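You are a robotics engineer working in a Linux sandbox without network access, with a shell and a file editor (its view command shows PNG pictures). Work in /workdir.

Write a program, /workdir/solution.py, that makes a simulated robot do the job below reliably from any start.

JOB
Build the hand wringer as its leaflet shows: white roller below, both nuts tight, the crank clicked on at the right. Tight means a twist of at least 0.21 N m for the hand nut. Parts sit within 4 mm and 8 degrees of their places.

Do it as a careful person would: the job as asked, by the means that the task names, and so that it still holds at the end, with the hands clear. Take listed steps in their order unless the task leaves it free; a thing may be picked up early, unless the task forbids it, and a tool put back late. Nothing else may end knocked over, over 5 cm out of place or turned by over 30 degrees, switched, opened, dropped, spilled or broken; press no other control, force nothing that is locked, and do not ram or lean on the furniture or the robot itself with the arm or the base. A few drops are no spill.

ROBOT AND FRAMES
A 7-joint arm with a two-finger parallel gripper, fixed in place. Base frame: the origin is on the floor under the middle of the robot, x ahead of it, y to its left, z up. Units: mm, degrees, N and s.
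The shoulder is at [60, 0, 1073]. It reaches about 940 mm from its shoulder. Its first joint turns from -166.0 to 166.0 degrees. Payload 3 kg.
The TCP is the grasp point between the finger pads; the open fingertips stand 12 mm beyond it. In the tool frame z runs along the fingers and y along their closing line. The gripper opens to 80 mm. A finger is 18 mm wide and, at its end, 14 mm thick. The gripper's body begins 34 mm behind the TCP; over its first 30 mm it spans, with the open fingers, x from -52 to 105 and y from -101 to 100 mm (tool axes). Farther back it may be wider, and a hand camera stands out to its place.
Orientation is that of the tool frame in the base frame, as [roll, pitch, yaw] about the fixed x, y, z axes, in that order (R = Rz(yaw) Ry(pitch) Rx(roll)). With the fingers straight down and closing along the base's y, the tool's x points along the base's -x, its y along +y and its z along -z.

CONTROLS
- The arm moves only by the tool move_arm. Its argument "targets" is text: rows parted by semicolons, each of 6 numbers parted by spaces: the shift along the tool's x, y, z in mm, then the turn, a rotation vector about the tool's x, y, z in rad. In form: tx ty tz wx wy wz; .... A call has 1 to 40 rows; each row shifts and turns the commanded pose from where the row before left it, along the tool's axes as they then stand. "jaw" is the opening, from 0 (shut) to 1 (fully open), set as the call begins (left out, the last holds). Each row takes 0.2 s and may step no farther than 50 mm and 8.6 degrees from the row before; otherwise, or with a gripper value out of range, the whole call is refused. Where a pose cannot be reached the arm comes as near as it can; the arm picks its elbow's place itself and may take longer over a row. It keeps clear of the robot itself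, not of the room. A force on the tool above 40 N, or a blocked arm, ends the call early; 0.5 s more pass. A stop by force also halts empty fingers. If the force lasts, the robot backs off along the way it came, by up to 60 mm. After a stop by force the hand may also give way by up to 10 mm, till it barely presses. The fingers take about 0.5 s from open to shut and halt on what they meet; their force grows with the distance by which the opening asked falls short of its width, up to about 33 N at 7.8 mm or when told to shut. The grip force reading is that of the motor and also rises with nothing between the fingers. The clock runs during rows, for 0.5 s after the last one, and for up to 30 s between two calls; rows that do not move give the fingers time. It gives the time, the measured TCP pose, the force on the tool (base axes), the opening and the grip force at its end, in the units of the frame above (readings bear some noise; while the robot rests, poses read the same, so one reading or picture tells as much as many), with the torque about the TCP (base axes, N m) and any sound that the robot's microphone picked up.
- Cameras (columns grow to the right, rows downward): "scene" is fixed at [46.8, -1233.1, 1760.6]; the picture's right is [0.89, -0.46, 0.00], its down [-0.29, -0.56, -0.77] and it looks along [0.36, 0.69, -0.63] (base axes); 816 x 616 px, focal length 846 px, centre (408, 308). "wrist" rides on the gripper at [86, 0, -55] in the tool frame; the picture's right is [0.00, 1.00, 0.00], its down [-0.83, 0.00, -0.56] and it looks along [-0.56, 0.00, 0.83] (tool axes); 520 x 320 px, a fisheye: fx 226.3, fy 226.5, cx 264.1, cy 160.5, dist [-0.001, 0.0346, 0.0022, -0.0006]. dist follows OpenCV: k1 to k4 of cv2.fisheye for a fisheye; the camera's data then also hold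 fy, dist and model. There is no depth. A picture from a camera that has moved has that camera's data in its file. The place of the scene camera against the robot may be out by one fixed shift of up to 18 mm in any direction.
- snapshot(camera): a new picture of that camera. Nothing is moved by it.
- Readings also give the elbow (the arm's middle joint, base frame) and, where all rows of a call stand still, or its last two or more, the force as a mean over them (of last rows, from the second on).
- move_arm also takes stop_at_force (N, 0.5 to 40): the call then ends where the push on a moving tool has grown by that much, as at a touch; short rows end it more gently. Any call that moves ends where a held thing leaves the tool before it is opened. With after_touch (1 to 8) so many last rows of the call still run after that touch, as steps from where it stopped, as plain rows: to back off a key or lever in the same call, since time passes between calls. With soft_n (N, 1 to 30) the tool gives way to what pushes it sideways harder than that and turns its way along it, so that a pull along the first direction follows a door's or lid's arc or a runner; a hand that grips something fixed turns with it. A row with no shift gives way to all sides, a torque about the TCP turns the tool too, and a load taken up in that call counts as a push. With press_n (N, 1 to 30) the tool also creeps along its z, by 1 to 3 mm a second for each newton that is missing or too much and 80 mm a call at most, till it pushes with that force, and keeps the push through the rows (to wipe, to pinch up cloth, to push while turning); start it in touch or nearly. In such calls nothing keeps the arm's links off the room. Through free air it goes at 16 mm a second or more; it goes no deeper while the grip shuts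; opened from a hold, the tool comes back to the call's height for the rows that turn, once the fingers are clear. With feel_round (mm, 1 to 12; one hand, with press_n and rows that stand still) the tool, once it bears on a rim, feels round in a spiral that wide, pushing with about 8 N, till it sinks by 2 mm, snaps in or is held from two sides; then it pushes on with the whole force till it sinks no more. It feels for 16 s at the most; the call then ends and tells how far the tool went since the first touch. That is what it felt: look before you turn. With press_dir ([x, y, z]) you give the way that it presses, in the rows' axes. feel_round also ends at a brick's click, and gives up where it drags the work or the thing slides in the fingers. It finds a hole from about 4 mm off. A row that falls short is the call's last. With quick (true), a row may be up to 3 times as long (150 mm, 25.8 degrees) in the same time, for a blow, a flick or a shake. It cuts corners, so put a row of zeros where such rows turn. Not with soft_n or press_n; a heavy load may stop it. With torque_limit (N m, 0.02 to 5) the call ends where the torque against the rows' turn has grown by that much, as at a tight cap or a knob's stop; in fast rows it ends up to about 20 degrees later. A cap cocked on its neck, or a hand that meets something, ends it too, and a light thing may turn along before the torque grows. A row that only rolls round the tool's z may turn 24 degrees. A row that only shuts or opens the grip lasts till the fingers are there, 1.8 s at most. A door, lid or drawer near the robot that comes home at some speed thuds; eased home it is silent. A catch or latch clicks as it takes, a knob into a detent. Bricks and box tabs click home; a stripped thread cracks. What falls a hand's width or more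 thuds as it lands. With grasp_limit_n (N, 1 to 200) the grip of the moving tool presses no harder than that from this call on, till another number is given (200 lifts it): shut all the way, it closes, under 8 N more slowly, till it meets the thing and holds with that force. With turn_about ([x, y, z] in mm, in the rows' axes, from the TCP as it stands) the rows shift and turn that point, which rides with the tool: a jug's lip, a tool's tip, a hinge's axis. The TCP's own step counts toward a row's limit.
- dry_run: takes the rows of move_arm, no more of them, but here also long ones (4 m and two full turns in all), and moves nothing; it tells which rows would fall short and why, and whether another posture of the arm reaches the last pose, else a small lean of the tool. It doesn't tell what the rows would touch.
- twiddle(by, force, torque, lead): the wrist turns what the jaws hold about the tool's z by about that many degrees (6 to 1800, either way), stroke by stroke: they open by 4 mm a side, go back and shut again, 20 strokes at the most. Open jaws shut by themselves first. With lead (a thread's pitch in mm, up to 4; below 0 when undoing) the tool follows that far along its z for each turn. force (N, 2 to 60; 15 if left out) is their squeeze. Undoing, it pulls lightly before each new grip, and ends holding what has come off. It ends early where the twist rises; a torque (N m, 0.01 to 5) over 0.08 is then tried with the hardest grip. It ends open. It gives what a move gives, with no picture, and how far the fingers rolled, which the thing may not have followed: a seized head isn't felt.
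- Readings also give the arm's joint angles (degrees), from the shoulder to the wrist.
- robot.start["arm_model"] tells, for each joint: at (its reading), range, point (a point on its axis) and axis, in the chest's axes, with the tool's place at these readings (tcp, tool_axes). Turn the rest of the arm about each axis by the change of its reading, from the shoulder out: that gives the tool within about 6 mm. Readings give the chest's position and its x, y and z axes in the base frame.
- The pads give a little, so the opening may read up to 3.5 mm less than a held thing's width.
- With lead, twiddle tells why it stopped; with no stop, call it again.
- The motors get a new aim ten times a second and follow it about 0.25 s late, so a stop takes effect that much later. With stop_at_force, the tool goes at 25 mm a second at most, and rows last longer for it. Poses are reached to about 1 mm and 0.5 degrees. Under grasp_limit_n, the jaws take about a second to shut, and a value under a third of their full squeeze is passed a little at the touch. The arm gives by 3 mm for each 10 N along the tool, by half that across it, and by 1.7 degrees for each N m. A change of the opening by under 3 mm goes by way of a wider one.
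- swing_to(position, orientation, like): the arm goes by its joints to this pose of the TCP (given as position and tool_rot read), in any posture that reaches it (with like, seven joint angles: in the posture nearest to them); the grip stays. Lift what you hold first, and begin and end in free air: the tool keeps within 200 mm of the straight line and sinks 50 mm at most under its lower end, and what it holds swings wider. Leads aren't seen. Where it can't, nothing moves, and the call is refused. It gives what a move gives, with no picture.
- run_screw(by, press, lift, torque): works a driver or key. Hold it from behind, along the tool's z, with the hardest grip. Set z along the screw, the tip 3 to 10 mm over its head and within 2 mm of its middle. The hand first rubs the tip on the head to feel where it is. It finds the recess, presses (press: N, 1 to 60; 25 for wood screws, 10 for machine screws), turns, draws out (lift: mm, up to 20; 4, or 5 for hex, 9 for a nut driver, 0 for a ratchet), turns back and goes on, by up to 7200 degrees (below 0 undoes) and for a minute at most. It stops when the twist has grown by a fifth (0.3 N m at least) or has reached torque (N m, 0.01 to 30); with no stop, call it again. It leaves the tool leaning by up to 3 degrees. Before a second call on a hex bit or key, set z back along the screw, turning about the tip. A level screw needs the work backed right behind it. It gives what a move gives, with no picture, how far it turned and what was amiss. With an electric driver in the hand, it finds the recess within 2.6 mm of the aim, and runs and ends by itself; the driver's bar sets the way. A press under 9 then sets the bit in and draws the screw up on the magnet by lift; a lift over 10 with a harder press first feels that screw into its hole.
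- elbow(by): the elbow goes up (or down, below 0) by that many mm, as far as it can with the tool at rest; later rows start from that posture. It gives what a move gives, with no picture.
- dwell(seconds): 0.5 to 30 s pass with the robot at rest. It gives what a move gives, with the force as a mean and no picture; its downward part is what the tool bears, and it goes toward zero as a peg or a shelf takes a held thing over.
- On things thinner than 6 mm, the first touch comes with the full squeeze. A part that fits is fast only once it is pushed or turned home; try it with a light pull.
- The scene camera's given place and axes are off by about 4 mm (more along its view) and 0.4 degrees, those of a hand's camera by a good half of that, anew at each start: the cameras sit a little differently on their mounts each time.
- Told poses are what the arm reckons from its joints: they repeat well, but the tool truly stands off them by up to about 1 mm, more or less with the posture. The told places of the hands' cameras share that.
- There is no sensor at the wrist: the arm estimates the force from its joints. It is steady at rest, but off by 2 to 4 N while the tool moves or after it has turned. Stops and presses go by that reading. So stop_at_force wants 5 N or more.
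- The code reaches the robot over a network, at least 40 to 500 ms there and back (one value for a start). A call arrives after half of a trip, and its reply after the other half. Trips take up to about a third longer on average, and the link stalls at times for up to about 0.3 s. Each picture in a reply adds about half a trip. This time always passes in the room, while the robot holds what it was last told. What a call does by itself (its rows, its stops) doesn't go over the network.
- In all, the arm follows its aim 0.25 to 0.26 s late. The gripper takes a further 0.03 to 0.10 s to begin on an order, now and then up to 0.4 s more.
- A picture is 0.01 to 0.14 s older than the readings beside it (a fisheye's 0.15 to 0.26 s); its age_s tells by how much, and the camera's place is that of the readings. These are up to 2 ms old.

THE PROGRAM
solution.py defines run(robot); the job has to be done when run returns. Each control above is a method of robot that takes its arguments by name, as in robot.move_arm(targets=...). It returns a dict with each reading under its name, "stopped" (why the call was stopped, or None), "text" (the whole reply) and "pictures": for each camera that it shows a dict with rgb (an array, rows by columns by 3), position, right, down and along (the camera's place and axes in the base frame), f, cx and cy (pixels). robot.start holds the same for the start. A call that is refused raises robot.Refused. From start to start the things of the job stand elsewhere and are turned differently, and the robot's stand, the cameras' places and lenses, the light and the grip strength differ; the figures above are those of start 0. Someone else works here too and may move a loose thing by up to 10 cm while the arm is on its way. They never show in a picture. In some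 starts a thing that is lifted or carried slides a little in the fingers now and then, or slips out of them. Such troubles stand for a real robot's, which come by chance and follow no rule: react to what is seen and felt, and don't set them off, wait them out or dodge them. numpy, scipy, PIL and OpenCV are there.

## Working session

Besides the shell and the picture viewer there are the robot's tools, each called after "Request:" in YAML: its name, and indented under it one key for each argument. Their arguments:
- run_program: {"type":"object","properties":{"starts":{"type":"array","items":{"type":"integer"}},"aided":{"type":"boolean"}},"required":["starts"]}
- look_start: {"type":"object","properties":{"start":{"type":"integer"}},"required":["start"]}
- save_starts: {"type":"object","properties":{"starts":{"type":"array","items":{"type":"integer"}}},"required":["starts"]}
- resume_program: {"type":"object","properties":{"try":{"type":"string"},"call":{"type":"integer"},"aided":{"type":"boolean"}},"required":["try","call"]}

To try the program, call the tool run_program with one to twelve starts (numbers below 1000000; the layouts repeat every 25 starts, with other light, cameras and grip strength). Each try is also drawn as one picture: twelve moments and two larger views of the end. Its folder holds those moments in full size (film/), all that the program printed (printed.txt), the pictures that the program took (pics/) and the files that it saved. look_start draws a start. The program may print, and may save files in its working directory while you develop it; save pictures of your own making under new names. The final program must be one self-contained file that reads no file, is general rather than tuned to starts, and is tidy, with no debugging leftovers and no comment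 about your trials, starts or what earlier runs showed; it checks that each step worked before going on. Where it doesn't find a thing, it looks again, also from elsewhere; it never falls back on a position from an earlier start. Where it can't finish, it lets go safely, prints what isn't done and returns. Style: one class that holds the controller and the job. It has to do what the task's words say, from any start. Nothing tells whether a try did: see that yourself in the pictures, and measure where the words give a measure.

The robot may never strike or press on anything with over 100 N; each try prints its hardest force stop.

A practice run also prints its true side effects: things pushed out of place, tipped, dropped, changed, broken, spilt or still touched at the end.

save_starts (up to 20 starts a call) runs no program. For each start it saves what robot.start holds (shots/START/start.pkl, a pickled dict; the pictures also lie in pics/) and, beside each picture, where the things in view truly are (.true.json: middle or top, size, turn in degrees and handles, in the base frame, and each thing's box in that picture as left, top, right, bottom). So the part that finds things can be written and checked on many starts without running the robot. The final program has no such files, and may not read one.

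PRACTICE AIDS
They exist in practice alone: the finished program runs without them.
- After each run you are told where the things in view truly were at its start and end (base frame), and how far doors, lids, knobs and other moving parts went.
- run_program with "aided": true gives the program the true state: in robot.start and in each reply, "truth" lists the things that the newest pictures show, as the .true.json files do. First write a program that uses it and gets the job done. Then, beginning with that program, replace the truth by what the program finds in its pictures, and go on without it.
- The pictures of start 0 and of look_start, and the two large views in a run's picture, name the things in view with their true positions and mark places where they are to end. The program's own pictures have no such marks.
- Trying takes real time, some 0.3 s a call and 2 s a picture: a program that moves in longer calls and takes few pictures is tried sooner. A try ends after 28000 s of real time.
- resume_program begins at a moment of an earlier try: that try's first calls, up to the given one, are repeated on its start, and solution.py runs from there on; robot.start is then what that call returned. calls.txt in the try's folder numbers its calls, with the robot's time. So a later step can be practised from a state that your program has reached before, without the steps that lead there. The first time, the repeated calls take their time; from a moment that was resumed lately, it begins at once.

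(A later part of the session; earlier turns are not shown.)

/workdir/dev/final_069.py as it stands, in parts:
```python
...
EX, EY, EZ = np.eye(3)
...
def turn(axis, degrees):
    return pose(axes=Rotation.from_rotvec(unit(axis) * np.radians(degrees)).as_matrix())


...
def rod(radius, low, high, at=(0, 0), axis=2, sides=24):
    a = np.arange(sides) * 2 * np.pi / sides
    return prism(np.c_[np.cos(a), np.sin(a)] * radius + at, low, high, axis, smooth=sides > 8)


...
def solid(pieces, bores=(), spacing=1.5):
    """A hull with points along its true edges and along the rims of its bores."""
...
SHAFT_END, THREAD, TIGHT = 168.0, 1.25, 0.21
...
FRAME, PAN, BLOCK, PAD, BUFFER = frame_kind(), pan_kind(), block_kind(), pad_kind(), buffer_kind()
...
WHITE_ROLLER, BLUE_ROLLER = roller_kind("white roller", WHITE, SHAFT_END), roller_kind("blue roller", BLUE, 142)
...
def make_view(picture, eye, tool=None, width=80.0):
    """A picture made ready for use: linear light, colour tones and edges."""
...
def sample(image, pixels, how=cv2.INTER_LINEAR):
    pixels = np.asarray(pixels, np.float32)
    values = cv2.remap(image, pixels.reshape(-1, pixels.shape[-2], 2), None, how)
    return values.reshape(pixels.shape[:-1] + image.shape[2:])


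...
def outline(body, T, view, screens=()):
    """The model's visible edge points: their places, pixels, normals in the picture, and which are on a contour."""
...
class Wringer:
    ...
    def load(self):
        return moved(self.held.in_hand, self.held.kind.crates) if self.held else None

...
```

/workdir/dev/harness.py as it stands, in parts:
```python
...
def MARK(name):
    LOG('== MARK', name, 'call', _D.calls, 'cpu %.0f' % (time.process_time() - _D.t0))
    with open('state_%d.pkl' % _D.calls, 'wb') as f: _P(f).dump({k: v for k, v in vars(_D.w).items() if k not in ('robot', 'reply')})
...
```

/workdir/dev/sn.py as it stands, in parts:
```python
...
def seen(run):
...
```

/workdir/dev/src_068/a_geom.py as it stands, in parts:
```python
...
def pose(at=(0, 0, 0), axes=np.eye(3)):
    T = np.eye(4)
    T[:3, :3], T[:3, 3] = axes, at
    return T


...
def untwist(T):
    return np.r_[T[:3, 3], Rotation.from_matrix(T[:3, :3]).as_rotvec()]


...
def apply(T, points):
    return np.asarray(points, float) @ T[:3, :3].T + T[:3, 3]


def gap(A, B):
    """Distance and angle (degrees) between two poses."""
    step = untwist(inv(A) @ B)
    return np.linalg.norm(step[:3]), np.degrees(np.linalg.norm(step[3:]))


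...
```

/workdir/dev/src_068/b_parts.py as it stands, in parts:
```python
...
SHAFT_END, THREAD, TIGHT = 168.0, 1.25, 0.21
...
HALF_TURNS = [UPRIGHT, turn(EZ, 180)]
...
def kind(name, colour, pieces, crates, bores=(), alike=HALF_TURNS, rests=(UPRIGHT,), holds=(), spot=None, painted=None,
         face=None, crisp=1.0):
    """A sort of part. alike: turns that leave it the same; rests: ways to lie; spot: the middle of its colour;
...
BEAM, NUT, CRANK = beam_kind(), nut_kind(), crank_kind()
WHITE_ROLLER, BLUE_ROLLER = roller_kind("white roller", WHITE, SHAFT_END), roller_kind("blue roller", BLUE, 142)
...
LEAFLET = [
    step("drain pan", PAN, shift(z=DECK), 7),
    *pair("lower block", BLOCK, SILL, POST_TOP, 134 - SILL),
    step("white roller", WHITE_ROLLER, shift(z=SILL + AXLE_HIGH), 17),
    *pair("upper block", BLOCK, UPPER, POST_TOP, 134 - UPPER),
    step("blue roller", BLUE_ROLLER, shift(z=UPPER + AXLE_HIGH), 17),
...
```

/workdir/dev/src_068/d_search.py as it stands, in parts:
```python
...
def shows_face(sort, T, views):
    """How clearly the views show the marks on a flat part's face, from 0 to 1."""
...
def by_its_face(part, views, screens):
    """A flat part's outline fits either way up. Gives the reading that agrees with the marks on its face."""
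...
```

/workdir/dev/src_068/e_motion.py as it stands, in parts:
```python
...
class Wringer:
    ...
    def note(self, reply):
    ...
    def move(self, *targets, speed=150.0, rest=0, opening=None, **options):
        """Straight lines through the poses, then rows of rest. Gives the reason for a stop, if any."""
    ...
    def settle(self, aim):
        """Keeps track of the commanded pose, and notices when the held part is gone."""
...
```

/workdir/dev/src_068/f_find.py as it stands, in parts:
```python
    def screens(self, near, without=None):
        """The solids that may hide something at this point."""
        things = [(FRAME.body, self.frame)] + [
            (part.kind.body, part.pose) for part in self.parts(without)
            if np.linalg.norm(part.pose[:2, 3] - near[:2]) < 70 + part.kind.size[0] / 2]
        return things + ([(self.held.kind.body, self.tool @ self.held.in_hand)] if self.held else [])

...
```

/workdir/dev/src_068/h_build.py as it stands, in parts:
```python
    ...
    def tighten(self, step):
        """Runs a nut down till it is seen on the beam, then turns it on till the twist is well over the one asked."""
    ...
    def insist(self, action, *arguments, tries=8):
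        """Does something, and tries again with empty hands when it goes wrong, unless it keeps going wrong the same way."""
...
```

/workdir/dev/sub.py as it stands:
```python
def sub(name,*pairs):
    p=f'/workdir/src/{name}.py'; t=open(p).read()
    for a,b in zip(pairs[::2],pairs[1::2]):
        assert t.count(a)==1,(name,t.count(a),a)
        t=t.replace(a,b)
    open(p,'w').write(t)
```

View /workdir/dev/v/m624.png

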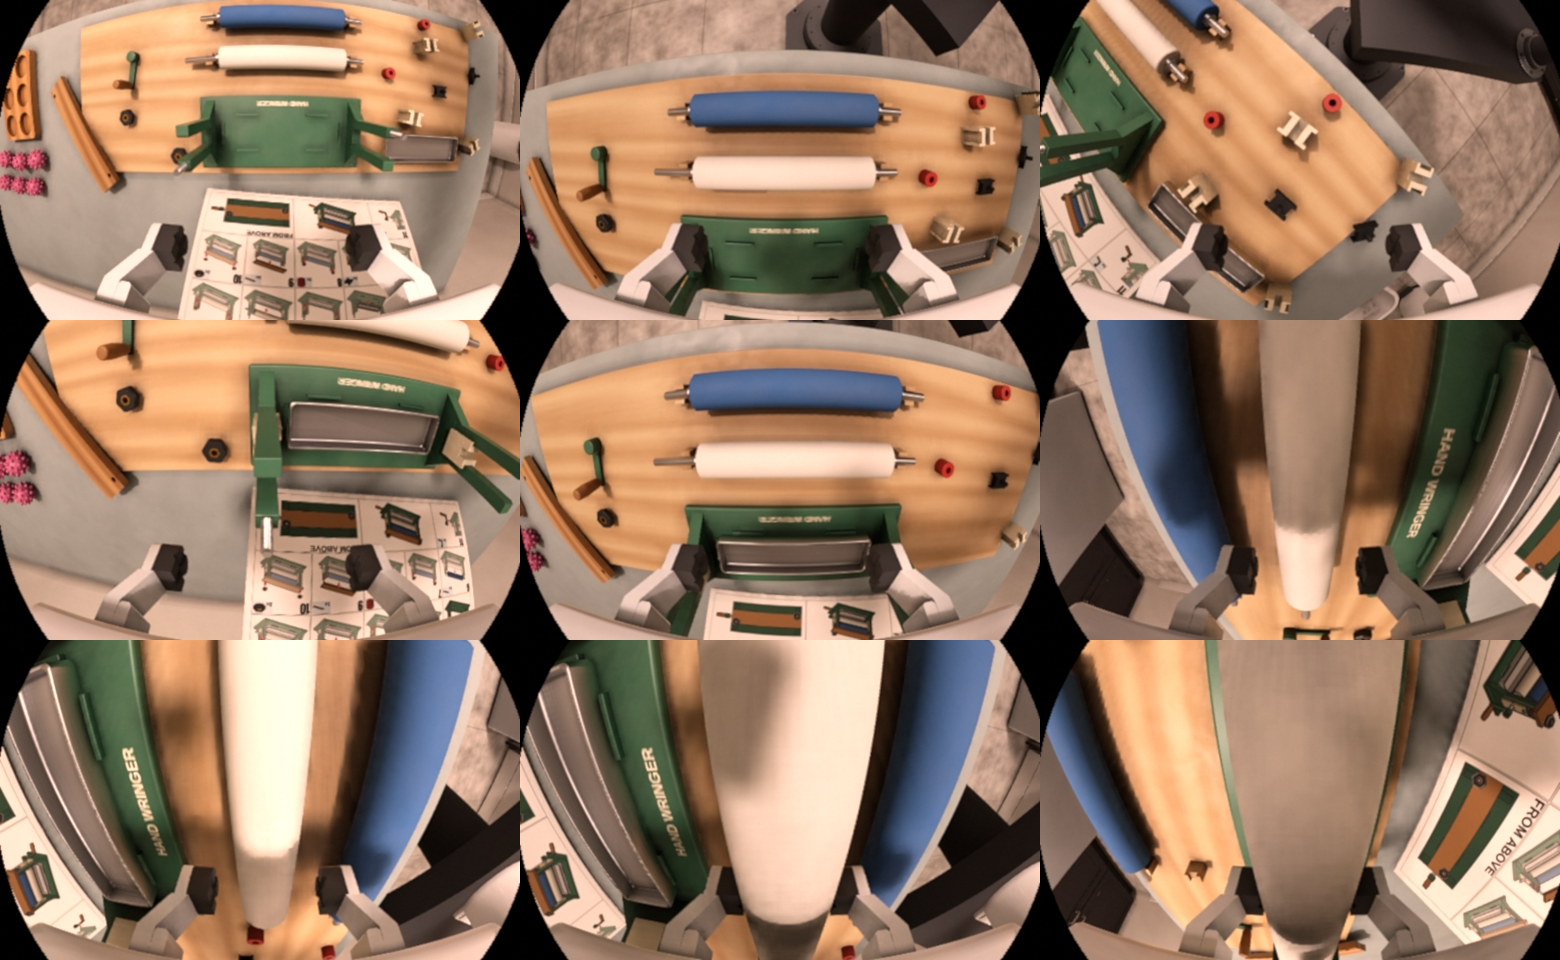

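Request:
run_program:
  starts: [624]
  aided: true

```text
start 624: the program ran to its end; ended at 353 s after 170 calls; force stops 0; side effects: none; picture: runs/070_start624/film.png
truly, at the start (base frame, mm): drain pan middle [381.0, 480.0, 752.0], turned -45.0 degrees; bearing block middle [275.0, 569.0, 762.0], turned -103.0 degrees; bearing block middle [243.0, 324.0, 762.0], turned -127.0 degrees; bearing block middle [373.0, 401.0, 762.0], turned -144.0 degrees; bearing block middle [96.0, 379.0, 762.0], turned 162.0 degrees; pressure pad middle [267.0, 421.0, 755.0], turned -134.0 degrees; buffer middle [204.0, 293.0, 752.0], turned -146.0 degrees; pressure pad middle [150.0, 465.0, 751.0], turned 87.0 degrees; buffer middle [349.0, 310.0, 752.0], turned -25.0 degrees; drive roller middle [493.0, 149.0, 765.0], turned 45.0 degrees; top roller middle [431.0, 105.0, 765.0], turned 45.0 degrees; top beam middle [882.0, -73.0, 748.0], turned 79.0 degrees; hand nut middle [741.0, 146.0, 750.0], turned -20.0 degrees; hand nut middle [764.0, 11.0, 750.0], turned 174.0 degrees; crank middle [689.0, -43.0, 771.0], turned 37.0 degrees; wringer board middle [515.0, 190.0, 747.0], turned -45.0 degrees
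truly, at the end (base frame, mm): drain pan middle [576.0, 250.0, 766.0], turned -44.0 degrees; bearing block middle [275.0, 569.0, 762.0], turned -103.0 degrees; bearing block middle [664.0, 162.0, 807.0], turned -45.0 degrees; bearing block middle [487.0, 339.0, 807.0], turned 135.0 degrees; bearing block middle [96.0, 379.0, 762.0], turned 162.0 degrees; pressure pad middle [267.0, 421.0, 755.0], turned -134.0 degrees; buffer middle [204.0, 293.0, 752.0], turned -146.0 degrees; pressure pad middle [150.0, 466.0, 750.0], turned 87.0 degrees; buffer middle [349.0, 310.0, 752.0], turned -25.0 degrees; drive roller middle [566.0, 261.0, 820.0], turned -135.0 degrees; top roller middle [431.0, 105.0, 765.0], turned 45.0 degrees; top beam middle [882.0, -73.0, 748.0], turned 78.0 degrees; hand nut middle [741.0, 146.0, 750.0], turned -20.0 degrees; crank middle [689.0, -43.0, 771.0], turned 37.0 degrees; wringer frame middle [576.0, 250.0, 835.0], turned -45.0 degrees; wringer board middle [516.0, 190.0, 747.0], turned -45.0 degrees
```

```bash
cd /workdir && grep -n 'white' runs/070_start624/log.txt | cut -c1-170; grep -A12 'MARK white' runs/070_start624/log.txt | cut -c1-150 | tail -8; sed -n '/def hover/,/def check_hold/p' src/g_grip.py | grep -v '# DEV'; sed -n '/def fetch/,$p' src/g_grip.py | grep -v '# DEV'; grep -n 'read_anew' src/*.py; sed -n '/def read_anew/,/def review/p' src/f_find.py
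```

```text
46:collect white roller 1 [0.31 0.22 0.22 0.21 0.17 0.12]
47: #1 found white roller [0.16 -130.7 20.5 0.00 -0.00 -0.01] score 0.31 pics [7, 8]
211:== MARK white roller call 134 cpu 115
219: #34 kept white roller [-0.28 -130.4 20.7 -0.00 -0.04 -0.05] score 0.20 pics [27, 28]
220: #35 fresh white roller [0.18 -130.1 22.5 0.00 -0.13 179.9] score 0.32 pics [27, 28]
233: #36 kept white roller [0.30 -130.0 22.3 0.00 -0.15 179.9] score 0.41 pics [27, 28, 29]
240: #37 held white roller [1.04 -130.3 67.6 -0.35 0.32 180.0] score 0.66 pics [30]
251: #38 held white roller [-0.09 0.28 106.1 0.05 -0.14 -0.02] score 0.35 pics [31]
262: #40 held white roller [-4.32 0.69 78.3 0.11 0.08 -0.27] score 0.30 pics [32]
268: #42 built white roller [-0.20 0.22 77.7 -0.00 0.41 -0.28] score 0.65 pics [33]
   c138 t277 move_ jaw=0.60 [11.1 -125.0 183.2] F [-0.42 0.57 -0.20] w 47.90 {'mean force': [0.16, 0.59, -0.29]} 
   c139 t281 move_  [6.36 -131.3 66.8] F [-1.49 -0.78 -0.60] w 47.90  
   c140 t282 swing  [5.72 -130.5 67.3] F [-0.71 -1.13 -1.20] w 47.90  
 #34 kept white roller [-0.28 -130.4 20.7 -0.00 -0.04 -0.05] score 0.20 pics [27, 28]
 #35 fresh white roller [0.18 -130.1 22.5 0.00 -0.13 179.9] score 0.32 pics [27, 28]
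   last view 0.55 truth off [25.1 0.28 0.48]
plan 14.65 grip [6.50 -0.00 2.00 180.0 0.00 180.0] skew [0.00 0.00 0.00] open 48 direct True change 12.74 179.97
   c142 t285 move_ jaw=0.60 [6.15 -130.3 67.3] F [-0.85 -0.71 -1.00] w 47.90 {'mean force': [-1.13, 0.1, -1.12]} 
    def hover(self, plan):
        """Brings the hand before a grip. False if the way there is barred."""
        self.move(rest=1, opening=plan.opening)
        self.failed_grips.append(plan.tool)
        try:
            self.travel(plan.tool @ shift(z=-HOVER))
        except Barred:
            return False
        self.failed_grips.pop()
        return True

    def close_in(self, part, detour):
        """Brings the open hand over a part, seen closely from two sides. Gives the plan for it, or None to begin anew."""
        middle, plan = apply(part.pose, part.kind.middle), self.plan(part, detour)
        distance = 150 + 0.3 * part.kind.size[0]
        change = lambda: gap(plan.tool, part.pose @ plan.hold @ plan.skew)
        if self.width < 78:
            self.move(rest=1, opening=80)
        views = [self.look_at(middle, distance, unlike=[plan.tool] if plan else [], lean=12)]
        self.review(views[0], middle)
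        for _ in range(4):
            if not self.is_loose(part):
                break
            if not plan or change()[0] > 3 or change()[1] > 5:
                plan = self.plan(part, detour)
            slides_well = part.kind.long and not part.kind.rolls and abs(part.pose[2, 2]) > 0.97
            if plan and not (plan.cost > 110 and slides_well and self.plan_drag(part)):
                if not self.hover(plan):
                    plan = None
                    continue
                views.append(self.look())
            elif len(views) > 1:
                return self.drag(part)
            else:
                plan = None
                views.append(self.look_at(middle, distance, unlike=[views[0].tool], lean=12))
            borne_out = self.read_anew(part, views)
            self.review(views[-1], middle, part if borne_out else None)
            if borne_out and part.kind.face and part.pose[2, 2] < -0.98 and self.turn_over(part):
                return None
            if plan and self.is_loose(part) and change()[0] < 4 and change()[1] < 6:
                if self.clearance(part.pose @ plan.hold @ plan.skew, plan.opening, without=part, floor=False)[0] > 0:
                    return plan
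                plan = None
        return None

    def reach_for(self, part, target):
        stopped = self.move(target, stop_at_force=10, speed=50)
        if stopped and gap(self.tool, target)[0] > 3:
            self.move(self.tool @ shift(z=-HOVER))
            raise (Upset if "block" in stopped else Trouble)(f"the hand met something on its way to the {part.kind.name}")

    def lifted(self):
        """Where to lift the part just gripped: straight up, or at a slant if something hangs over it."""
        ways = [35 * EZ] + [25 * EZ + 40 * turn(EZ, a)[:3, 0] for a in range(0, 360, 45)]
        ends = [pose(way) @ self.aim @ shift(z=-10) for way in ways]
        tools = [between(self.aim, end, share) for end in ends for share in (0, 0.3, 0.65, 1)]
        room = self.clearance(tools, self.width, self.load(), floor=False).reshape(len(ends), -1)
        return ends[0 if room[0].min() > min(room[0, 0] - 3, 0) else room[:, 1:].clip(max=10).sum(1).argmax()]

    def pick_up(self, part, plan):
        target = part.pose @ plan.hold @ plan.skew
        self.failed_grips.append(target)
        self.reach_for(part, target)
        self.move(rest=3, opening=0)
        self.forget(part)
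        if not -4.5 < self.width - plan.width < (1.5 if plan.skew is UPRIGHT else 8):
            self.move(rest=2, opening=plan.opening)
            self.move(self.aim @ shift(z=-HOVER))
            raise Trouble(f"the fingers did not close square on the {part.kind.name}")
        x, _, z, _, pitch, _ = untwist(plan.skew @ inv(self.tool) @ target @ plan.skew.T)
        as_it_lay = inv(self.tool) @ part.pose
        self.held = Record(kind=part.kind, width=self.width, origin=part.pose,
                           in_hand=twist([x, 0, z, 0, pitch, 0]) @ inv(plan.hold))
        self.move(self.lifted(), speed=100)
        self.failed_grips.pop()
        self.check_hold(self.look(), [] if plan.skew is UPRIGHT else [as_it_lay, between(as_it_lay, self.held.in_hand, 0.5)])

    def check_hold(self, view, others=()):
    def fetch(self, step):
        """Ends with a part for the step in the hand, held so that it can be built in."""
        def effort(part):
            at, on_the_work = part.pose[:3, 3], part.pose[2, 3] > self.frame[2, 3] + 70
            way = np.linalg.norm(at - apply(self.frame, step.seat[:3, 3])) / 2 + np.linalg.norm(at - self.tool[:3, 3])
            return way - 400 * abs(part.pose[2, 2]) - 2000 * on_the_work

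        detour = 150 if step.kind.rolls else 45
        for _ in range(12):
            part = min(self.lying(step.kind), key=effort)
            plan = self.close_in(part, detour)
            if plan:
                self.pick_up(part, plan)
                if plan.direct:
                    return
                self.set_down(plan.end)
                detour += 100
        raise Trouble(f"the {step.kind.name} could not be picked up the right way")

    def make_room(self, step):
        """Moves away the parts that would be hard to get at once this step's part is in."""
        future = Record(kind=step.kind, pose=self.frame @ step.seat)
        for part in list(self.loose):
            near = (np.abs(apply(inv(self.frame), part.pose[:3, 3])[:2]) < (270, 130)).all()
            if not near or part.kind.long or not self.is_loose(part):
                continue
            now = self.plan_aside(part)
            self.loose.append(future)
            later = self.plan_aside(part)
            self.loose.pop()
            if now and (not later or later.cost > now.cost + 30):
                plan = self.close_in(part, None)
                if plan:
                    self.pick_up(part, plan)
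                    self.set_down(plan.end)
                self.follow_hint(part.kind)
src/f_find.py:116:    def read_anew(self, part, views):
src/g_grip.py:291:            borne_out = self.read_anew(part, views)
    def read_anew(self, part, views):
        """Takes the better of two readings: the old pose refitted, or a fresh search of the place.
        Tells whether the last view bears it out."""
        on_board, screens = inv(self.board) @ part.pose, self.screens(part.pose[:3, 3], part)
        kept = by_rocking(by_its_ends(self.refit(part, views), views, screens), views, screens)
        fresh = recognise(part.kind, self.board, views, apply(on_board, part.kind.spot)[:2],
                          heading(on_board[:3, 0]) if part.kind.long else None, screens, part.pose[2, 2] < 0)
        SEEN("kept", kept, views)  # DEV
        if fresh.score > 1.1 * kept.score:
            fresh.pose = min((fresh.pose @ same for same in part.kind.alike), key=lambda T: gap(T, part.pose)[1])
            SEEN("fresh", fresh, views)  # DEV
            kept = fresh
        vars(part).update(vars(by_its_face(kept, views, screens)))
        LOG("   last view", rating(part.kind, part.pose, views[-1:], screens), "truth off", OFF(part.kind, part.pose, self.frame))  # DEV
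        in_glare = Record(**{**vars(part.kind), "colour": ((-9, 9), *part.kind.colour[1:])})
        last = max(rating(part.kind, part.pose, views[-1:], screens), 0.7 * rating(in_glare, part.pose, views[-1:], screens))
        return min(part.score / 0.15, last / 0.12) > part.kind.crisp

    def review(self, view, point, but=None):
```

```bash
cd /workdir && export OMP_NUM_THREADS=1 OPENBLAS_NUM_THREADS=1; cat dev/sn.py | head -30; cat > dev/stub.py <<'E'
import sys,glob,pickle; sys.path.insert(0,'/workdir/dev')
from final_069 import *
np.set_printoptions(precision=2,suppress=True)
TIP=solid([rod(5,146,SHAFT_END,axis=0,sides=16)],spacing=1.0)
def ev(T,views,screens):
    shown=[];L=[]
    for view in views:
        line=outline(TIP,T,view,[(BLUE_ROLLER.body,T),*screens])
        if line.lengths.sum()>20:
            u,v=line.normals.T
            edges=sample(view.grain,line.pixels+np.linspace(-2,2,9)[:,None,None]*line.normals)
            agree=(edges*np.c_[u*u-v*v,2*u*v]).sum(2).max(0).clip(0)
            shown.append(np.average(agree**2,weights=line.lengths));L.append(line.lengths.sum())
    return np.array(shown),np.array(L)
out=[]
for f in sorted(glob.glob('/workdir/runs/0[2-7]*/seen.pkl'))[int(sys.argv[1])::2]:
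    try: D=pickle.load(open(f,'rb'))
    except Exception as e: continue
    cache={}
    def V(i):
        if i not in cache:
            p=D['pics'][i]; cache[i]=make_view(p['pic'],p['tool']@D['mount'],p['tool'],p['width'])
        return cache[i]
    for k,(what,name,T,idx) in enumerate(D['seen']):
        if name=='white roller' and what in('found','kept','fresh','built') and min(idx)>=0:
            views=[V(i) for i in idx]; sc=[(FRAME.body,D['frame'])]
            F=inv(D['frame'])@T
            R=T if F[0,0]>0 else T@turn(EZ,180)
            out.append((f.split('/')[-2],k,what,F[0,0],F[:3,3],ev(R,views,sc),ev(R@turn(EZ,180),views,sc)))
pickle.dump(out,open('/tmp/stub%s.pkl'%sys.argv[1],'wb'))
E
time (timeout 100 python dev/stub.py 0 & timeout 100 python dev/stub.py 1; wait)
python - <<'E'
import pickle,numpy as np
np.set_printoptions(precision=2,suppress=True)
o=sum((pickle.load(open('/tmp/stub%d.pkl'%i,'rb')) for i in (0,1)),[])
for what in ('found','kept','fresh','built'):
    r=[x for x in o if x[2]==what]
    a=np.array([x[5][0].mean() if len(x[5][0]) else np.nan for x in r]); b=np.array([x[6][0].mean() if len(x[6][0]) else np.nan for x in r])
    print(what,len(r),'true end: unseen',np.isnan(a).sum(),np.nanpercentile(a,[0,2,10,50,90,100]),'other: unseen',np.isnan(b).sum(),np.nanpercentile(b,[0,10,50,90,98,100]),'flipped',sum(x[3]<0 for x in r))
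    for x,p,q in zip(r,a,b):
        if what!='built' and (x[3]<0 or not p>q+0.1): print('  ',x[0],x[1],'%.2f'%x[3],x[4],x[5][0],x[6][0])
E
```

```text
import sys; sys.path.insert(0,'/workdir'); sys.path.insert(0,'/workdir/dev')
import solution as S
from solution import *
import pickle, glob, cam as C, warnings; warnings.simplefilter('ignore')
from off import overlay, show
S._D.log=sys.stdout
def seen(run):
    path=glob.glob(f'/workdir/runs/{run}*')[0] if not glob.glob(f'/workdir/runs/{run}') else f'/workdir/runs/{run}'
    D=Record(**pickle.load(open(path+'/seen.pkl','rb'))); D.path=path; D.cache={}
    def view(i):
        if i not in D.cache:
            p=D.pics[i]
            v=make_view(p['pic'],p['tool']@D.mount,p['tool'],p['width']) if p['tool'] is not None else make_view(p['pic'],p.get('eye',camera_pose(p['pic'])))
            if p['tool'] is not None:
                v.wood[1:]=D.wood[1:]; balance(v,D.board).wood[1:]=D.wood[1:]
            else: balance(v,D.board)
            v.index=i; D.cache[i]=v
        return D.cache[i]
    D.view=view
    return D
def state(run,call):
    path=glob.glob(f'/workdir/runs/{run}*')[0] if not glob.glob(f'/workdir/runs/{run}') else f'/workdir/runs/{run}'
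    w=S._D.w=Wringer.__new__(Wringer); vars(w).update(S._U(open(f'{path}/state_{call}.pkl','rb')).load()); return w
def tiles(ims,name,cols=4):
    h=max(i.shape[0] for i in ims); w=max(i.shape[1] for i in ims); rows=-(-len(ims)//cols)
    out=np.zeros((rows*h,min(cols,len(ims))*w,3),np.uint8)
    for k,i in enumerate(ims): out[k//cols*h:k//cols*h+i.shape[0],k%cols*w:k%cols*w+i.shape[1]]=i
    cv2.imwrite(f'/workdir/v/{name}.png',out[...,::-1])
if __name__=='__main__':
    D=seen(sys.argv[1]); ims=[]
found 103 true end: unseen 2 [0.52 0.53 0.55 0.63 0.67 0.69] other: unseen 1 [0.08 0.1  0.13 0.19 0.25 0.35] flipped 1
   020_start20 129 -1.00 [   2.79 -134.18   21.48] [] []
   054_start520 22 1.00 [  -0.27 -167.23   17.71] [] [0.15]
kept 84 true end: unseen 0 [0.31 0.37 0.46 0.55 0.65 0.67] other: unseen 3 [0.04 0.07 0.1  0.16 0.2  0.35] flipped 2
   020_start14 41 1.00 [   2.04 -129.61   19.99] [0.51 0.36] []
   033_start214 39 1.00 [  -0.86 -129.6    20.65] [0.52 0.4 ] []
   054_start523 54 0.85 [  4.02 -58.72  48.52] [0.32] [0.35]
   020_start20 130 -1.00 [   1.69 -133.85   21.32] [0.65] [0.11 0.18]
   054_start505 48 1.00 [  -2.27 -126.94   19.34] [0.48 0.32] []
   070_start624 36 -1.00 [   0.04 -130.3    22.34] [0.63 0.47] [0.14 0.3 ]
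fresh 41 true end: unseen 0 [0.42 0.44 0.47 0.57 0.6  0.65] other: unseen 3 [0.04 0.06 0.1  0.15 0.17 0.18] flipped 1
   020_start14 42 1.00 [   1.7  -129.2    22.36] [0.5  0.43] []
   033_start214 40 1.00 [  -1.2  -129.34   22.36] [0.5  0.47] []
   054_start505 49 1.00 [  -2.81 -126.52   22.19] [0.48 0.4 ] []
   070_start624 35 -1.00 [  -0.08 -130.37   22.46] [0.63 0.47] [0.14]
built 72 true end: unseen 20 [0.24 0.31 0.36 0.47 0.61 0.7 ] other: unseen 70 [0.09 0.1  0.16 0.21 0.23 0.23] flipped 0
real	0m14.105s
user	0m21.509s
sys	0m3.877s
```

```bash
cd /workdir && for f in runs/0[2-6]*/log.txt; do t=$(grep '^twist' $f | awk '{printf "%s ", $2}'); [ -n "$t" ] && echo "$(basename $(dirname $f)) $t"; done | cut -c1-140 | awk 'NF>3' | tail -32; grep -h -B0 'torques' runs/068_start553/log.txt | head -6
```

```text
021_start42 0.12 0.58 0.15 0.47 
023_start105 0.07 0.27 0.21 0.16 0.34 0.32 0.22 0.22 0.33 0.34 0.05 0.33 0.41 
023_start109 0.04 0.54 0.11 0.35 0.54 
023_start112 0.04 0.46 0.01 0.46 
023_start116 0.10 0.57 0.10 0.52 
023_start121 -0.04 0.28 0.42 0.34 0.01 0.25 0.28 0.34 0.43 
024_start100 0.24 0.65 0.46 
024_start105 0.09 0.24 0.30 0.38 0.30 0.11 0.32 0.36 
024_start109 0.05 0.41 0.47 0.03 0.42 0.64 
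024_start116 0.09 0.55 0.31 0.57 
024_start124 0.04 0.50 0.38 0.48 
024_start29 0.51 0.43 0.45 
033_start205 0.17 0.56 0.23 0.59 
033_start206 0.67 0.16 0.60 
033_start207 0.41 0.48 0.58 
033_start209 0.07 0.42 0.63 -0.00 0.48 
033_start212 0.19 0.09 0.45 0.16 0.37 0.41 
033_start214 0.14 0.45 0.55 
033_start217 0.31 0.65 0.15 0.47 
033_start222 0.29 0.46 0.04 0.37 0.39 
054_start502 0.22 0.60 0.33 0.57 
054_start504 0.55 0.00 0.60 
054_start505 0.07 0.58 0.14 0.53 
054_start523 0.10 0.26 0.60 0.47 
059_start531 0.66 0.09 0.58 
059_start538 0.19 0.57 0.49 
059_start541 0.12 0.48 0.41 0.58 
059_start546 -0.02 0.39 0.43 
068_start553 0.38 0.43 0.05 0.45 
068_start562 -0.01 0.05 0.45 0.00 0.46 
068_start567 0.43 0.40 0.18 0.49 
068_start569 0.58 0.25 0.57 
   torques [0.03 0.03 0.10 0.01 0.06 -0.05]
--
   torques [0.16 0.10 0.13 0.23 0.28 0.27 0.00 0.00 0.41 0.33 0.26 0.41]
--
   torques [-0.01 -0.01 -0.05 -0.01 0.00 -0.08]
--
```

```bash
cd /workdir && grep -n '^HALF_TURNS\|HALF_TURNS =' src/*.py && python - <<'E'
import sys; sys.path.insert(0,'/workdir/dev')
from sub import sub
sub('b_parts','''KINDS = (BLUE_ROLLER''','''SHAFT_TIP = solid([rod(5, 146, SHAFT_END, axis=0, sides=16)], spacing=1.0)
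KINDS = (BLUE_ROLLER''')
sub('d_search','''def shows_face(sort, T, views):
    """How clearly the views show the marks on a flat part's face, from 0 to 1."""
    shown = []
    for view in views:
        line = outline(sort.face, T, view, [(sort.body, T)])''','''def shows_marks(marks, T, views, screens, hidden):
    """How clearly the views show the edges of these marks, from 0 to 1. hidden: what to give if no view takes them in."""
    shown = []
    for view in views:
        line = outline(marks, T, view, screens)''',
'''    return np.mean(shown or 1)
''','''    return np.mean(shown or hidden)


def by_its_shaft(part, views, screens):
    """The white roller's body fits either way round. Turns the reading if the long shaft shows at the other end."""
    if part.kind is WHITE_ROLLER:
        poses = part.pose, part.pose @ turn(EZ, 180)
        here, there = (shows_marks(SHAFT_TIP, T, views, [(BLUE_ROLLER.body, T), *screens], 0.3) for T in poses)
        part.pose = poses[int(there > here + 0.08)]
    return part
''',
'''        if (shows_face(sort, max(part.pose, other, key=lambda T: T[2, 2]), views) > 0.38) == (part.pose[2, 2] > 0):''',
'''        upright = max(part.pose, other, key=lambda T: T[2, 2])
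        if (shows_marks(sort.face, upright, views, [(sort.body, upright)], 1) > 0.38) == (part.pose[2, 2] > 0):''')
sub('f_find','''                self.loose.append(part)
        return [apply''','''                self.loose.append(by_its_shaft(part, views, self.screens(part.pose[:3, 3])))
        return [apply''',
'''            fresh.pose = min((fresh.pose @ same for same in part.kind.alike), key=lambda T: gap(T, part.pose)[1])''',
'''            alike = HALF_TURNS if part.kind.rolls else part.kind.alike
            fresh.pose = min((fresh.pose @ same for same in alike), key=lambda T: gap(T, part.pose)[1])''',
'''vars(by_its_face(kept, views, screens))''','''vars(by_its_shaft(by_its_face(kept, views, screens), views, screens))''')
sub('h_build','''        offset = (inv(seat) @ readings[best])[:3, 3]
        part = Record(kind=sort, pose=readings[best], score=scores[best], tipped=True, offset=offset)
''','''        part = by_its_shaft(Record(kind=sort, pose=readings[best], score=scores[best], tipped=True), views, screens)
        mark = sort.middle if sort.rolls else np.zeros(3)
        part.offset = apply(inv(seat) @ part.pose, mark) - mark
''')
E
grep -n 'shows_face' src/*.py dev/harness.py; grep -n -B3 -A3 'self.loose.append(by_its' src/f_find.py
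cat > dev/upto.py <<'E'
def EXPERIMENT(w):
    if getattr(w, 'resumed', False):
        w.note(w.robot.r.dwell(seconds=0.5)); w.aim = w.tool
        w.insist(w.put_in, next(s for s in LEAFLET if s.kind is WHITE_ROLLER), tries=3)
        return
    w.insist(w.get_bearings, tries=3)
    for step in LEAFLET:
        if step.kind in (BEAM, NUT):
            MARK(step.name)
            w.insist(w.put_in, step)
            if step.kind is NUT: break
    n = [0]; old = w.twists
    def twists(*a):
        n[0] += 1
        if n[0] == 1:
            del w.twists; MARK('twist'); w.twists = twists
        if n[0] > 6: raise KeyboardInterrupt
        return old(*a)
    w.twists = twists
    try: w.tighten(step)
    except KeyboardInterrupt: pass
E
python build.py dev/harness.py dev/upto.py; echo /workdir/runs/070_start624/state_170.pkl > resume.txt; ls runs/070_start624
```

```text
src/b_parts.py:25:HALF_TURNS = [UPRIGHT, turn(EZ, 180)]
calls.txt
film
film.png
log.txt
pics
printed.txt
seen.pkl
solution.py
state_100.pkl
state_105.pkl
state_129.pkl
state_134.pkl
state_162.pkl
state_170.pkl
state_40.pkl
state_65.pkl
state_73.pkl
Traceback (most recent call last):
  File "<stdin>", line 29, in <module>
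  File "/workdir/dev/sub.py", line 4, in sub
    assert t.count(a)==1,(name,t.count(a),a)
           ^^^^^^^^^^^^^
AssertionError: ('f_find', 0, '                self.loose.append(part)\n        return [apply')
```

Request:
run_program:
  starts: [622]
  aided: true

```text
start 622: the program ran to its end; ended at 643 s after 293 calls; force stops 0; side effects: none; picture: runs/071_start622/film.png
truly, at the start (base frame, mm): drain pan middle [418.0, 678.0, 752.0], turned -36.0 degrees; bearing block middle [262.0, 468.0, 762.0], turned 113.0 degrees; bearing block middle [364.0, 588.0, 762.0], turned 141.0 degrees; bearing block middle [528.0, 685.0, 750.0], turned 121.0 degrees; bearing block middle [187.0, 544.0, 762.0], turned -124.0 degrees; pressure pad middle [487.0, 555.0, 755.0], turned 103.0 degrees; buffer middle [294.0, 601.0, 752.0], turned -104.0 degrees; pressure pad middle [380.0, 476.0, 755.0], turned -160.0 degrees; buffer middle [235.0, 422.0, 740.0], turned -92.0 degrees; drive roller middle [528.0, 326.0, 765.0], turned 45.0 degrees; top roller middle [466.0, 282.0, 765.0], turned 45.0 degrees; top beam middle [894.0, 32.0, 745.0], turned -117.0 degrees; hand nut middle [754.0, 223.0, 750.0], turned -7.0 degrees; hand nut middle [839.0, 274.0, 750.0], turned -7.0 degrees; crank middle [722.0, 167.0, 771.0], turned -45.0 degrees; wringer board middle [551.0, 367.0, 747.0], turned -45.0 degrees
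truly, at the end (base frame, mm): drain pan middle [418.0, 678.0, 752.0], turned -36.0 degrees; bearing block middle [262.0, 468.0, 762.0], turned 113.0 degrees; bearing block middle [364.0, 588.0, 762.0], turned 141.0 degrees; bearing block middle [513.0, 775.0, 750.0], turned 112.0 degrees; bearing block middle [187.0, 544.0, 762.0], turned -124.0 degrees; pressure pad middle [241.0, 622.0, 755.0], turned -105.0 degrees; buffer middle [294.0, 601.0, 752.0], turned -104.0 degrees; pressure pad middle [268.0, 537.0, 755.0], turned -165.0 degrees; buffer middle [235.0, 422.0, 740.0], turned -92.0 degrees; drive roller middle [528.0, 326.0, 765.0], turned 45.0 degrees; top roller middle [466.0, 282.0, 765.0], turned 45.0 degrees; top beam middle [612.0, 427.0, 908.0], turned 135.0 degrees; hand nut middle [508.0, 501.0, 923.0], turned 9.0 degrees; hand nut middle [839.0, 274.0, 750.0], turned -7.0 degrees; crank middle [722.0, 167.0, 771.0], turned -45.0 degrees; wringer frame middle [611.0, 427.0, 835.0], turned -45.0 degrees
```

```bash
cd /workdir; f=$(ls -d runs/071*)/log.txt; grep -n 'twidd\|torques\|^twist\|MARK\| g ' $f | tail -24 | cut -c1-260; grep -A16 -m1 'torques' $f | cut -c1-140; sed -n '/    def move/,/    def swing/p' src/e_motion.py
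```

```text
66:== MARK top beam call 40 cpu 77
97:   c62 t163 move_ jaw=0.00 [-198.5 -129.3 13.0] F [1.34 -0.07 0.40] w 24.30 g 20.90 {'mean force': [0.7, -1.15, 0.4]} 
140:   c96 t227 move_ jaw=0.00 [-177.9 2.56 26.0] F [-2.47 -1.63 -1.30] w 7.10 g 21.50 {'mean force': [-2.97, 0.72, -1.3]} 
183:   c128 t290 move_ jaw=0.00 [499.7 -135.7 9.53] F [-0.14 -1.27 -0.50] w 58.00 g 21.10 {'mean force': [-1.38, -0.75, 0.11]} 
217:   c154 t338 move_ jaw=0.00 [401.8 -162.9 14.5] F [-0.85 2.83 -0.40] w 57.80 g 20.90 {'mean force': [0.45, 1.75, -0.42]} 
231:== MARK lined call 164 cpu 140
243:== MARK left hand nut call 170 cpu 140
257:   c182 t381 move_ jaw=0.00 [245.0 -42.4 13.4] F [0.21 1.06 0.30] w 32.10 g 21.30 {'mean force': [0.94, 0.78, 0.34]} 
276:== MARK lined call 195 cpu 142
296:   c208 t480 twidd by=1080 lead=1.25 torque=0.21 [-125.7 -20.1 191.2] F [3.11 -0.42 -3.80] w 49.60 {'mean force': [1.74, -2.84, -3.42], 'fingers rolled': 1070.0, 'strokes': 7} 
313:   c221 t562 twidd by=1080 lead=1.25 torque=0.21 [-125.0 -20.5 186.8] F [3.82 -0.42 -3.80] w 50.30 {'mean force': [1.82, -3.17, -4.29], 'fingers rolled': 1070.0, 'strokes': 7} 
326:== MARK twist call 230 cpu 143
333:   torques [-0.02 -0.12 -0.02 -0.03 -0.06 -0.02]
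334:   c237 t585 move_ jaw=0.00 [-125.0 -20.9 187.3] F [-1.27 -0.99 2.00] w 31.60 g 21.20 {'mean force': [-2.03, -0.16, 2.07]} 
347:   torques [-0.04 -0.15 -0.15 -0.14 -0.08 -0.11 0.02 0.12 0.07 0.18 0.15 0.04]
348:twist 0.21 -0.04
357:   torques [-0.08 -0.10 -0.03 0.01 0.13 -0.01]
358:   c258 t607 move_ jaw=0.00 [-125.1 -20.7 187.1] F [-0.28 -1.13 1.30] w 32.30 g 21.30 {'mean force': [-0.9, -0.37, 1.19]} 
371:   torques [0.06 -0.10 0.00 0.04 0.20 0.10 0.02 0.01 -0.08 -0.13 0.20 0.10]
372:twist 0.21 -0.01
381:   torques [0.07 -0.03 -0.15 -0.11 0.00 0.02]
382:   c279 t628 move_ jaw=0.00 [-125.0 -20.8 187.2] F [0.07 2.62 -0.50] w 32.30 g 21.00 {'mean force': [1.27, 1.03, 0.76]} 
395:   torques [0.06 0.04 0.00 -0.01 0.19 0.20 0.05 -0.03 -0.01 -0.08 0.18 0.06]
396:twist 0.23 -0.03
   torques [-0.02 -0.12 -0.02 -0.03 -0.06 -0.02]
   c237 t585 move_ jaw=0.00 [-125.0 -20.9 187.3] F [-1.27 -0.99 2.00] w 31.60 g 21.20 {'mean force': [-2.03, -0.16, 2.07]} 
   c238 t586 move_  [-125.1 -21.0 187.3] F [1.77 0.07 2.60] w 31.60  
   c239 t587 move_  [-125.1 -21.0 187.3] F [0.49 0.92 2.30] w 31.60  
   c240 t588 move_  [-125.2 -21.1 187.3] F [0.42 1.41 -0.10] w 31.60  
   c241 t589 move_  [-125.2 -21.1 187.3] F [1.70 -0.71 0.70] w 31.60  
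   c242 t590 move_  [-125.2 -21.1 187.2] F [1.06 1.06 1.50] w 31.60  
   c243 t591 move_  [-125.3 -21.2 187.2] F [0.35 0.49 2.20] w 31.60  
   c244 t592 move_  [-125.4 -21.1 187.2] F [0.92 1.20 2.00] w 31.60  
   c245 t592 move_  [-125.5 -21.2 187.2] F [1.20 0.92 2.70] w 31.60  
   c246 t593 move_  [-125.5 -21.2 187.2] F [2.19 0.35 2.00] w 31.60  
   c247 t594 move_  [-125.5 -21.3 187.2] F [0.35 1.48 2.40] w 31.60  
   c248 t595 move_  [-125.6 -21.2 187.2] F [-0.64 -0.64 2.40] w 32.00  
   c249 t596 move_  [-125.7 -21.1 187.2] F [-2.26 -1.70 0.10] w 32.50  
   torques [-0.04 -0.15 -0.15 -0.14 -0.08 -0.11 0.02 0.12 0.07 0.18 0.15 0.04]
twist 0.21 -0.04
   c250 t597 move_ jaw=0.57 [-125.2 -21.1 187.2] F [1.77 0.50 0.20] w 46.40 {'mean force': [0.38, -0.79, 0.12]} 
    def move(self, *targets, speed=150.0, rest=0, opening=None, **options):
        """Straight lines through the poses, then rows of rest. Gives the reason for a stop, if any."""
        rows, here = [], self.aim
        for target in targets:
            distance, degrees = gap(here, target)
            count = int(max(distance / (0.2 * speed), degrees / 7.5)) + 1
            path = [between(here, target, k / count) for k in range(count + 1)]
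            rows += [untwist(inv(a) @ b) for a, b in zip(path, path[1:])]
            here = target
        rows += [np.zeros(6)] * rest
        if opening is not None:
            options["jaw"] = float(np.clip(opening / 80, 0, 1))
        for first in range(0, len(rows), 40):
            text = "; ".join(" ".join(f"{value:.5f}" for value in row) for row in rows[first:first + 40])
            if self.note(self.robot.move_arm(targets=text, **options)):
                break
        self.settle(here)
        return self.reply["stopped"]

    def settle(self, aim):
        """Keeps track of the commanded pose, and notices when the held part is gone."""
        distance, degrees = gap(aim, self.tool)
        self.aim = aim if distance < 1.3 and degrees < 0.7 and not self.reply["stopped"] else self.tool
        if self.held and self.width < self.held.width - 5:
            held, self.held = self.held, None
            self.last_left[held.kind.name] = apply(self.tool @ held.in_hand, held.kind.spot)
            self.hint(held.kind, self.last_left[held.kind.name])
            raise Lost(f"the {held.kind.name} slipped out of the fingers")

    def in_tool(self, direction):
        return (direction @ self.tool[:3, :3]).round(3).tolist()

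    def parts(self, without=None):
        return [part for part in self.loose + list(self.built.values()) if part is not without]

    def card_crates(self):
        return moved(self.frame, [BEHIND]) if self.card is None else moved(self.card, CARD.crates)

    def obstacles(self, without=None, floor=True):
        column = moved(pose(self.arm.points[1]), [crate(-100, 100, -100, 100, -400, 100)])
        return np.concatenate([column, moved(self.board, BOARD.crates[0 if floor else 2:]), moved(self.frame, FRAME.crates),
                               self.card_crates()] + [moved(part.pose, part.kind.crates) for part in self.parts(without)])

    def clearance(self, tools, opening, load=None, without=None, joints=None, floor=True):
        """Room round the hand at each tool pose. load is what it holds, as crates in the tool frame."""
        own = hand_crates(opening) if load is None else np.concatenate([hand_crates(opening), load])
        movers = moved(np.reshape(tools, (-1, 4, 4)), own)
        if joints is not None:
            movers = np.concatenate([movers, forearm_crates(*forward(self.arm, joints)[1:])], 1)
        fixed = self.obstacles(without, floor)
        return np.concatenate([separation(movers[k:k + 100], fixed) for k in range(0, len(movers), 100)])

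    def load(self):
        return moved(self.held.in_hand, self.held.kind.crates) if self.held else None

    def way_out(self, tool, joints):
        """The nearest pose, straight up or straight back from this one, with room to swing; and its posture."""
        best = (-np.inf, tool, joints)
        for way in (EZ, -tool[:3, 2]):
            tools = np.array([pose(length * way) @ tool for length in range(0, 280, 10)])
            path, miss = solve(self.arm, tools, joints, 25)
            room = self.clearance(tools, self.width, self.load(), joints=path)
            room[(miss > 1) | (leeway(self.arm, path) < 1)] = -1
            k = np.argmax(np.minimum(room, 18))
            if k == 0 and room[0] >= 18:
                return tool, joints
            worth = min(room[1:k + 1].min(initial=room[k]), 4) + 0.1 * min(room[k], 18) - 0.01 * k
            if worth > best[0]:
                best = worth, tools[k], path[k]
        return best[1:]

    def bends(self, ends):
        """Postures between two others that take a load round the front of the frame rather than across the work."""
        start, stop = apply(inv(self.frame), forward(self.arm, ends)[0][:, :3, 3])
        if not any(min(start[0], stop[0]) + 50 < s * POST_X < max(start[0], stop[0]) - 50 for s in SIDES):
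            return []
        front = -150 if self.held.kind is BEAM else -95
        corners = np.array([(np.clip(x, -180, 180), front, z) for x, _, z in (start, stop)])
        lengths = np.linalg.norm(np.diff([start, *corners, stop], axis=0), axis=1).cumsum()
        seeds = ends[0] + np.outer(lengths[:2] / lengths[1], ends[1] - ends[0])
        tools = forward(self.arm, seeds)[0]
        tools[:, :3, 3] = apply(self.frame, corners)
        joints, miss = solve(self.arm, tools, seeds, 25, spare=4)
        return joints[miss < 10]

    def route(self, goal):
        """Postures that lead from here to the goal posture, no higher than it takes to pass clear of everything."""
        ends = np.array([self.joints, goal])
        tools = forward(self.arm, ends)[0]
        best = None
        for height in self.board[2, 3] + np.array([-100, 90, 130, 180, 230, 270, 310, 350, 400]):
            raised = tools.copy()
            raised[:, 2, 3] = np.maximum(tools[:, 2, 3], height)
            middle = solve(self.arm, raised, ends, 25, spare=4)[0]
            low = tools[:, 2, 3] < height - 5
            stops = [ends[0], *middle[:1][low[:1]], *(self.bends(middle) if self.held else ()), *middle[1:][low[1:]], ends[1]]
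            path = np.concatenate([np.linspace(a, b, int(np.abs((b - a) * [1, 1, 1, 1, .4, .4, .3]).max() / 1.5) + 3)
                                   for a, b in zip(stops, stops[1:])])
            along = forward(self.arm, path)[0]
            room = self.clearance(along, self.width, self.load(), joints=path)
            away = np.linalg.norm(along[:, None, :3, 3] - tools[:, :3, 3], axis=2)
            spare = (room - np.minimum(25, (room[[0, -1]] - 3 + 0.06 * away).min(1))).min()
            if best is None or spare > best[0] + 0.5:
                best = spare, stops, room.min() - min(room[0], room[-1], 7)
            if spare >= 0:
                return stops
        if best[2] < -1:
            raise Barred("there is no clear way for the arm")
        return best[1]

    def travel(self, target, goal=None):
        """Goes to a pose: straight out of and into tight places, and by the joints through the free air between."""
        if goal is None:
            (goal,), (room,) = postures(self.arm, target)
            if room < 0:
                raise Trouble("a pose is out of reach")
        out = self.way_out(self.aim, self.joints)[0]
        if gap(out, self.aim)[0] > 1 and self.move(out, speed=120):
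            raise Upset(f"the arm met something ({self.reply['stopped']})")
        gate, goal = self.way_out(target, goal)
        stops = self.route(goal)
        legs = [np.linspace(a, b, int(np.abs((b - a) * [1, 1, 1, 1, 1, 1, .4]).max() / 50) + 1, endpoint=False)
                for a, b in zip(stops, stops[1:])]
        stops = [*np.concatenate(legs), goal]
        for start, stop in zip(stops, stops[1:]):
            self.swing(start, stop, gate if stop is goal else None)
        if gap(gate, target)[0] > 1 and self.move(target, speed=100):
            raise Upset(f"the arm met something ({self.reply['stopped']})")

    def swing(self, start, stop, target=None):
```

```bash
cd /workdir && grep -n -A2 'self.loose.append(part)' src/f_find.py; python - <<'E'
import sys; sys.path.insert(0,'/workdir/dev')
from sub import sub
sub('f_find','''                self.loose.append(part)
''','''                self.loose.append(by_its_shaft(part, views, self.screens(part.pose[:3, 3])))
''',
'''            fresh.pose = min((fresh.pose @ same for same in part.kind.alike), key=lambda T: gap(T, part.pose)[1])''',
'''            alike = HALF_TURNS if part.kind.rolls else part.kind.alike
            fresh.pose = min((fresh.pose @ same for same in alike), key=lambda T: gap(T, part.pose)[1])''',
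'''vars(by_its_face(kept, views, screens))''','''vars(by_its_shaft(by_its_face(kept, views, screens), views, screens))''')
sub('h_build','''        offset = (inv(seat) @ readings[best])[:3, 3]
        part = Record(kind=sort, pose=readings[best], score=scores[best], tipped=True, offset=offset)
''','''        part = by_its_shaft(Record(kind=sort, pose=readings[best], score=scores[best], tipped=True), views, screens)
        mark = sort.middle if sort.rolls else np.zeros(3)
        part.offset = apply(inv(seat) @ part.pose, mark) - mark
''')
E
sed -n '358,395p' runs/071_start622/log.txt | grep -o 'w [0-9.]*' | tr '\n' ' '; sed -n '/^def nut_kind/,/^def crank/p' src/b_parts.py
cat > dev/tq.py <<'E'
def EXPERIMENT(w):
    w.note(w.robot.r.dwell(seconds=0.5)); w.aim = w.tool
    if not any('nut' in n for n in w.built):
        w.insist(w.put_in, next(s for s in LEAFLET if s.kind is WHITE_ROLLER), tries=3)
        return
    start = w.aim
    ang = lambda: round(float(np.degrees(untwist(inv(start) @ w.tool)[5])), 1)
    for opening, limit, deg in ((46,.1,3),(46,.15,3),(46,.2,3),(46,.25,3),(0,.3,3),(0,.35,3),(0,.4,3),(0,.5,3),(0,.4,7),(0,.5,7)):
        w.move(rest=3, opening=opening); w0 = w.width; t0 = w.reply['ft_torque'][2]
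        w.move(*[start @ turn(EZ, a) for a in range(deg, 76, deg)], torque_limit=limit)
        print(opening, limit, deg, 'w', w0, w.width, 'ang', ang(), 'tq', t0, w.reply['ft_torque'][2], w.reply['stopped'])
        w.move(rest=2, opening=46); w.move(start)
    for tq in (0.3, 0.4):
        r = w.robot.twiddle(by=90, lead=THREAD, torque=tq); w.note(r); w.settle(w.tool)
        print('twiddle', tq, r['stopped'], r.get('fingers rolled'), r['text'][:200].splitlines()[0])
        w.move(start)
E
python build.py dev/harness.py dev/tq.py; echo /workdir/runs/070_start624/state_170.pkl /workdir/runs/071_start622/state_230.pkl > resume.txt
```

```text
91:                self.loose.append(part)
92-                SEEN("found", part, best_views(views, part.pose[:3, 3], (), 2))  # DEV
93-        return [apply(part.pose, sort.spot) for part in better(0.1)]
w 32.30 w 32.50 w 32.50 w 32.10 w 31.60 w 32.00 w 32.50 w 32.50 w 32.50 w 32.10 w 31.60 w 32.00 w 32.30 w 46.20 w 46.20 w 46.20 w 46.20 w 46.20 w 46.20 w 46.20 w 46.20 w 32.30 w 32.50 w 32.50 w 32.10 w 31.60 w 32.00 w 32.30 w 32.50 w 32.50 w 32.10 w 31.60 w 32.00 w 32.30 def nut_kind():
    sixths = ALL_TURNS[::4]
    holds = [grip for T in ALL_TURNS[:12] for z in (14, 8) for grip in grips((0, 0, z), T[:3, 1], 32, fitting=z > 10)]
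    return kind("hand nut", BLACK, [rod(16.7, 5, NUT_HIGH, sides=6), rod(9, 0, 5, sides=12)],
                round_crates(14.5, 0, NUT_HIGH), [rod(4.2, 0, NUT_HIGH, sides=12), rod(6.5, 16.9, NUT_HIGH, sides=16)],
                sixths, (UPRIGHT, turn(EX, 90), OVER), holds, painted=lambda x, y, z: np.hypot(x, y) > 10, crisp=0.75)


def crank_kind():
```

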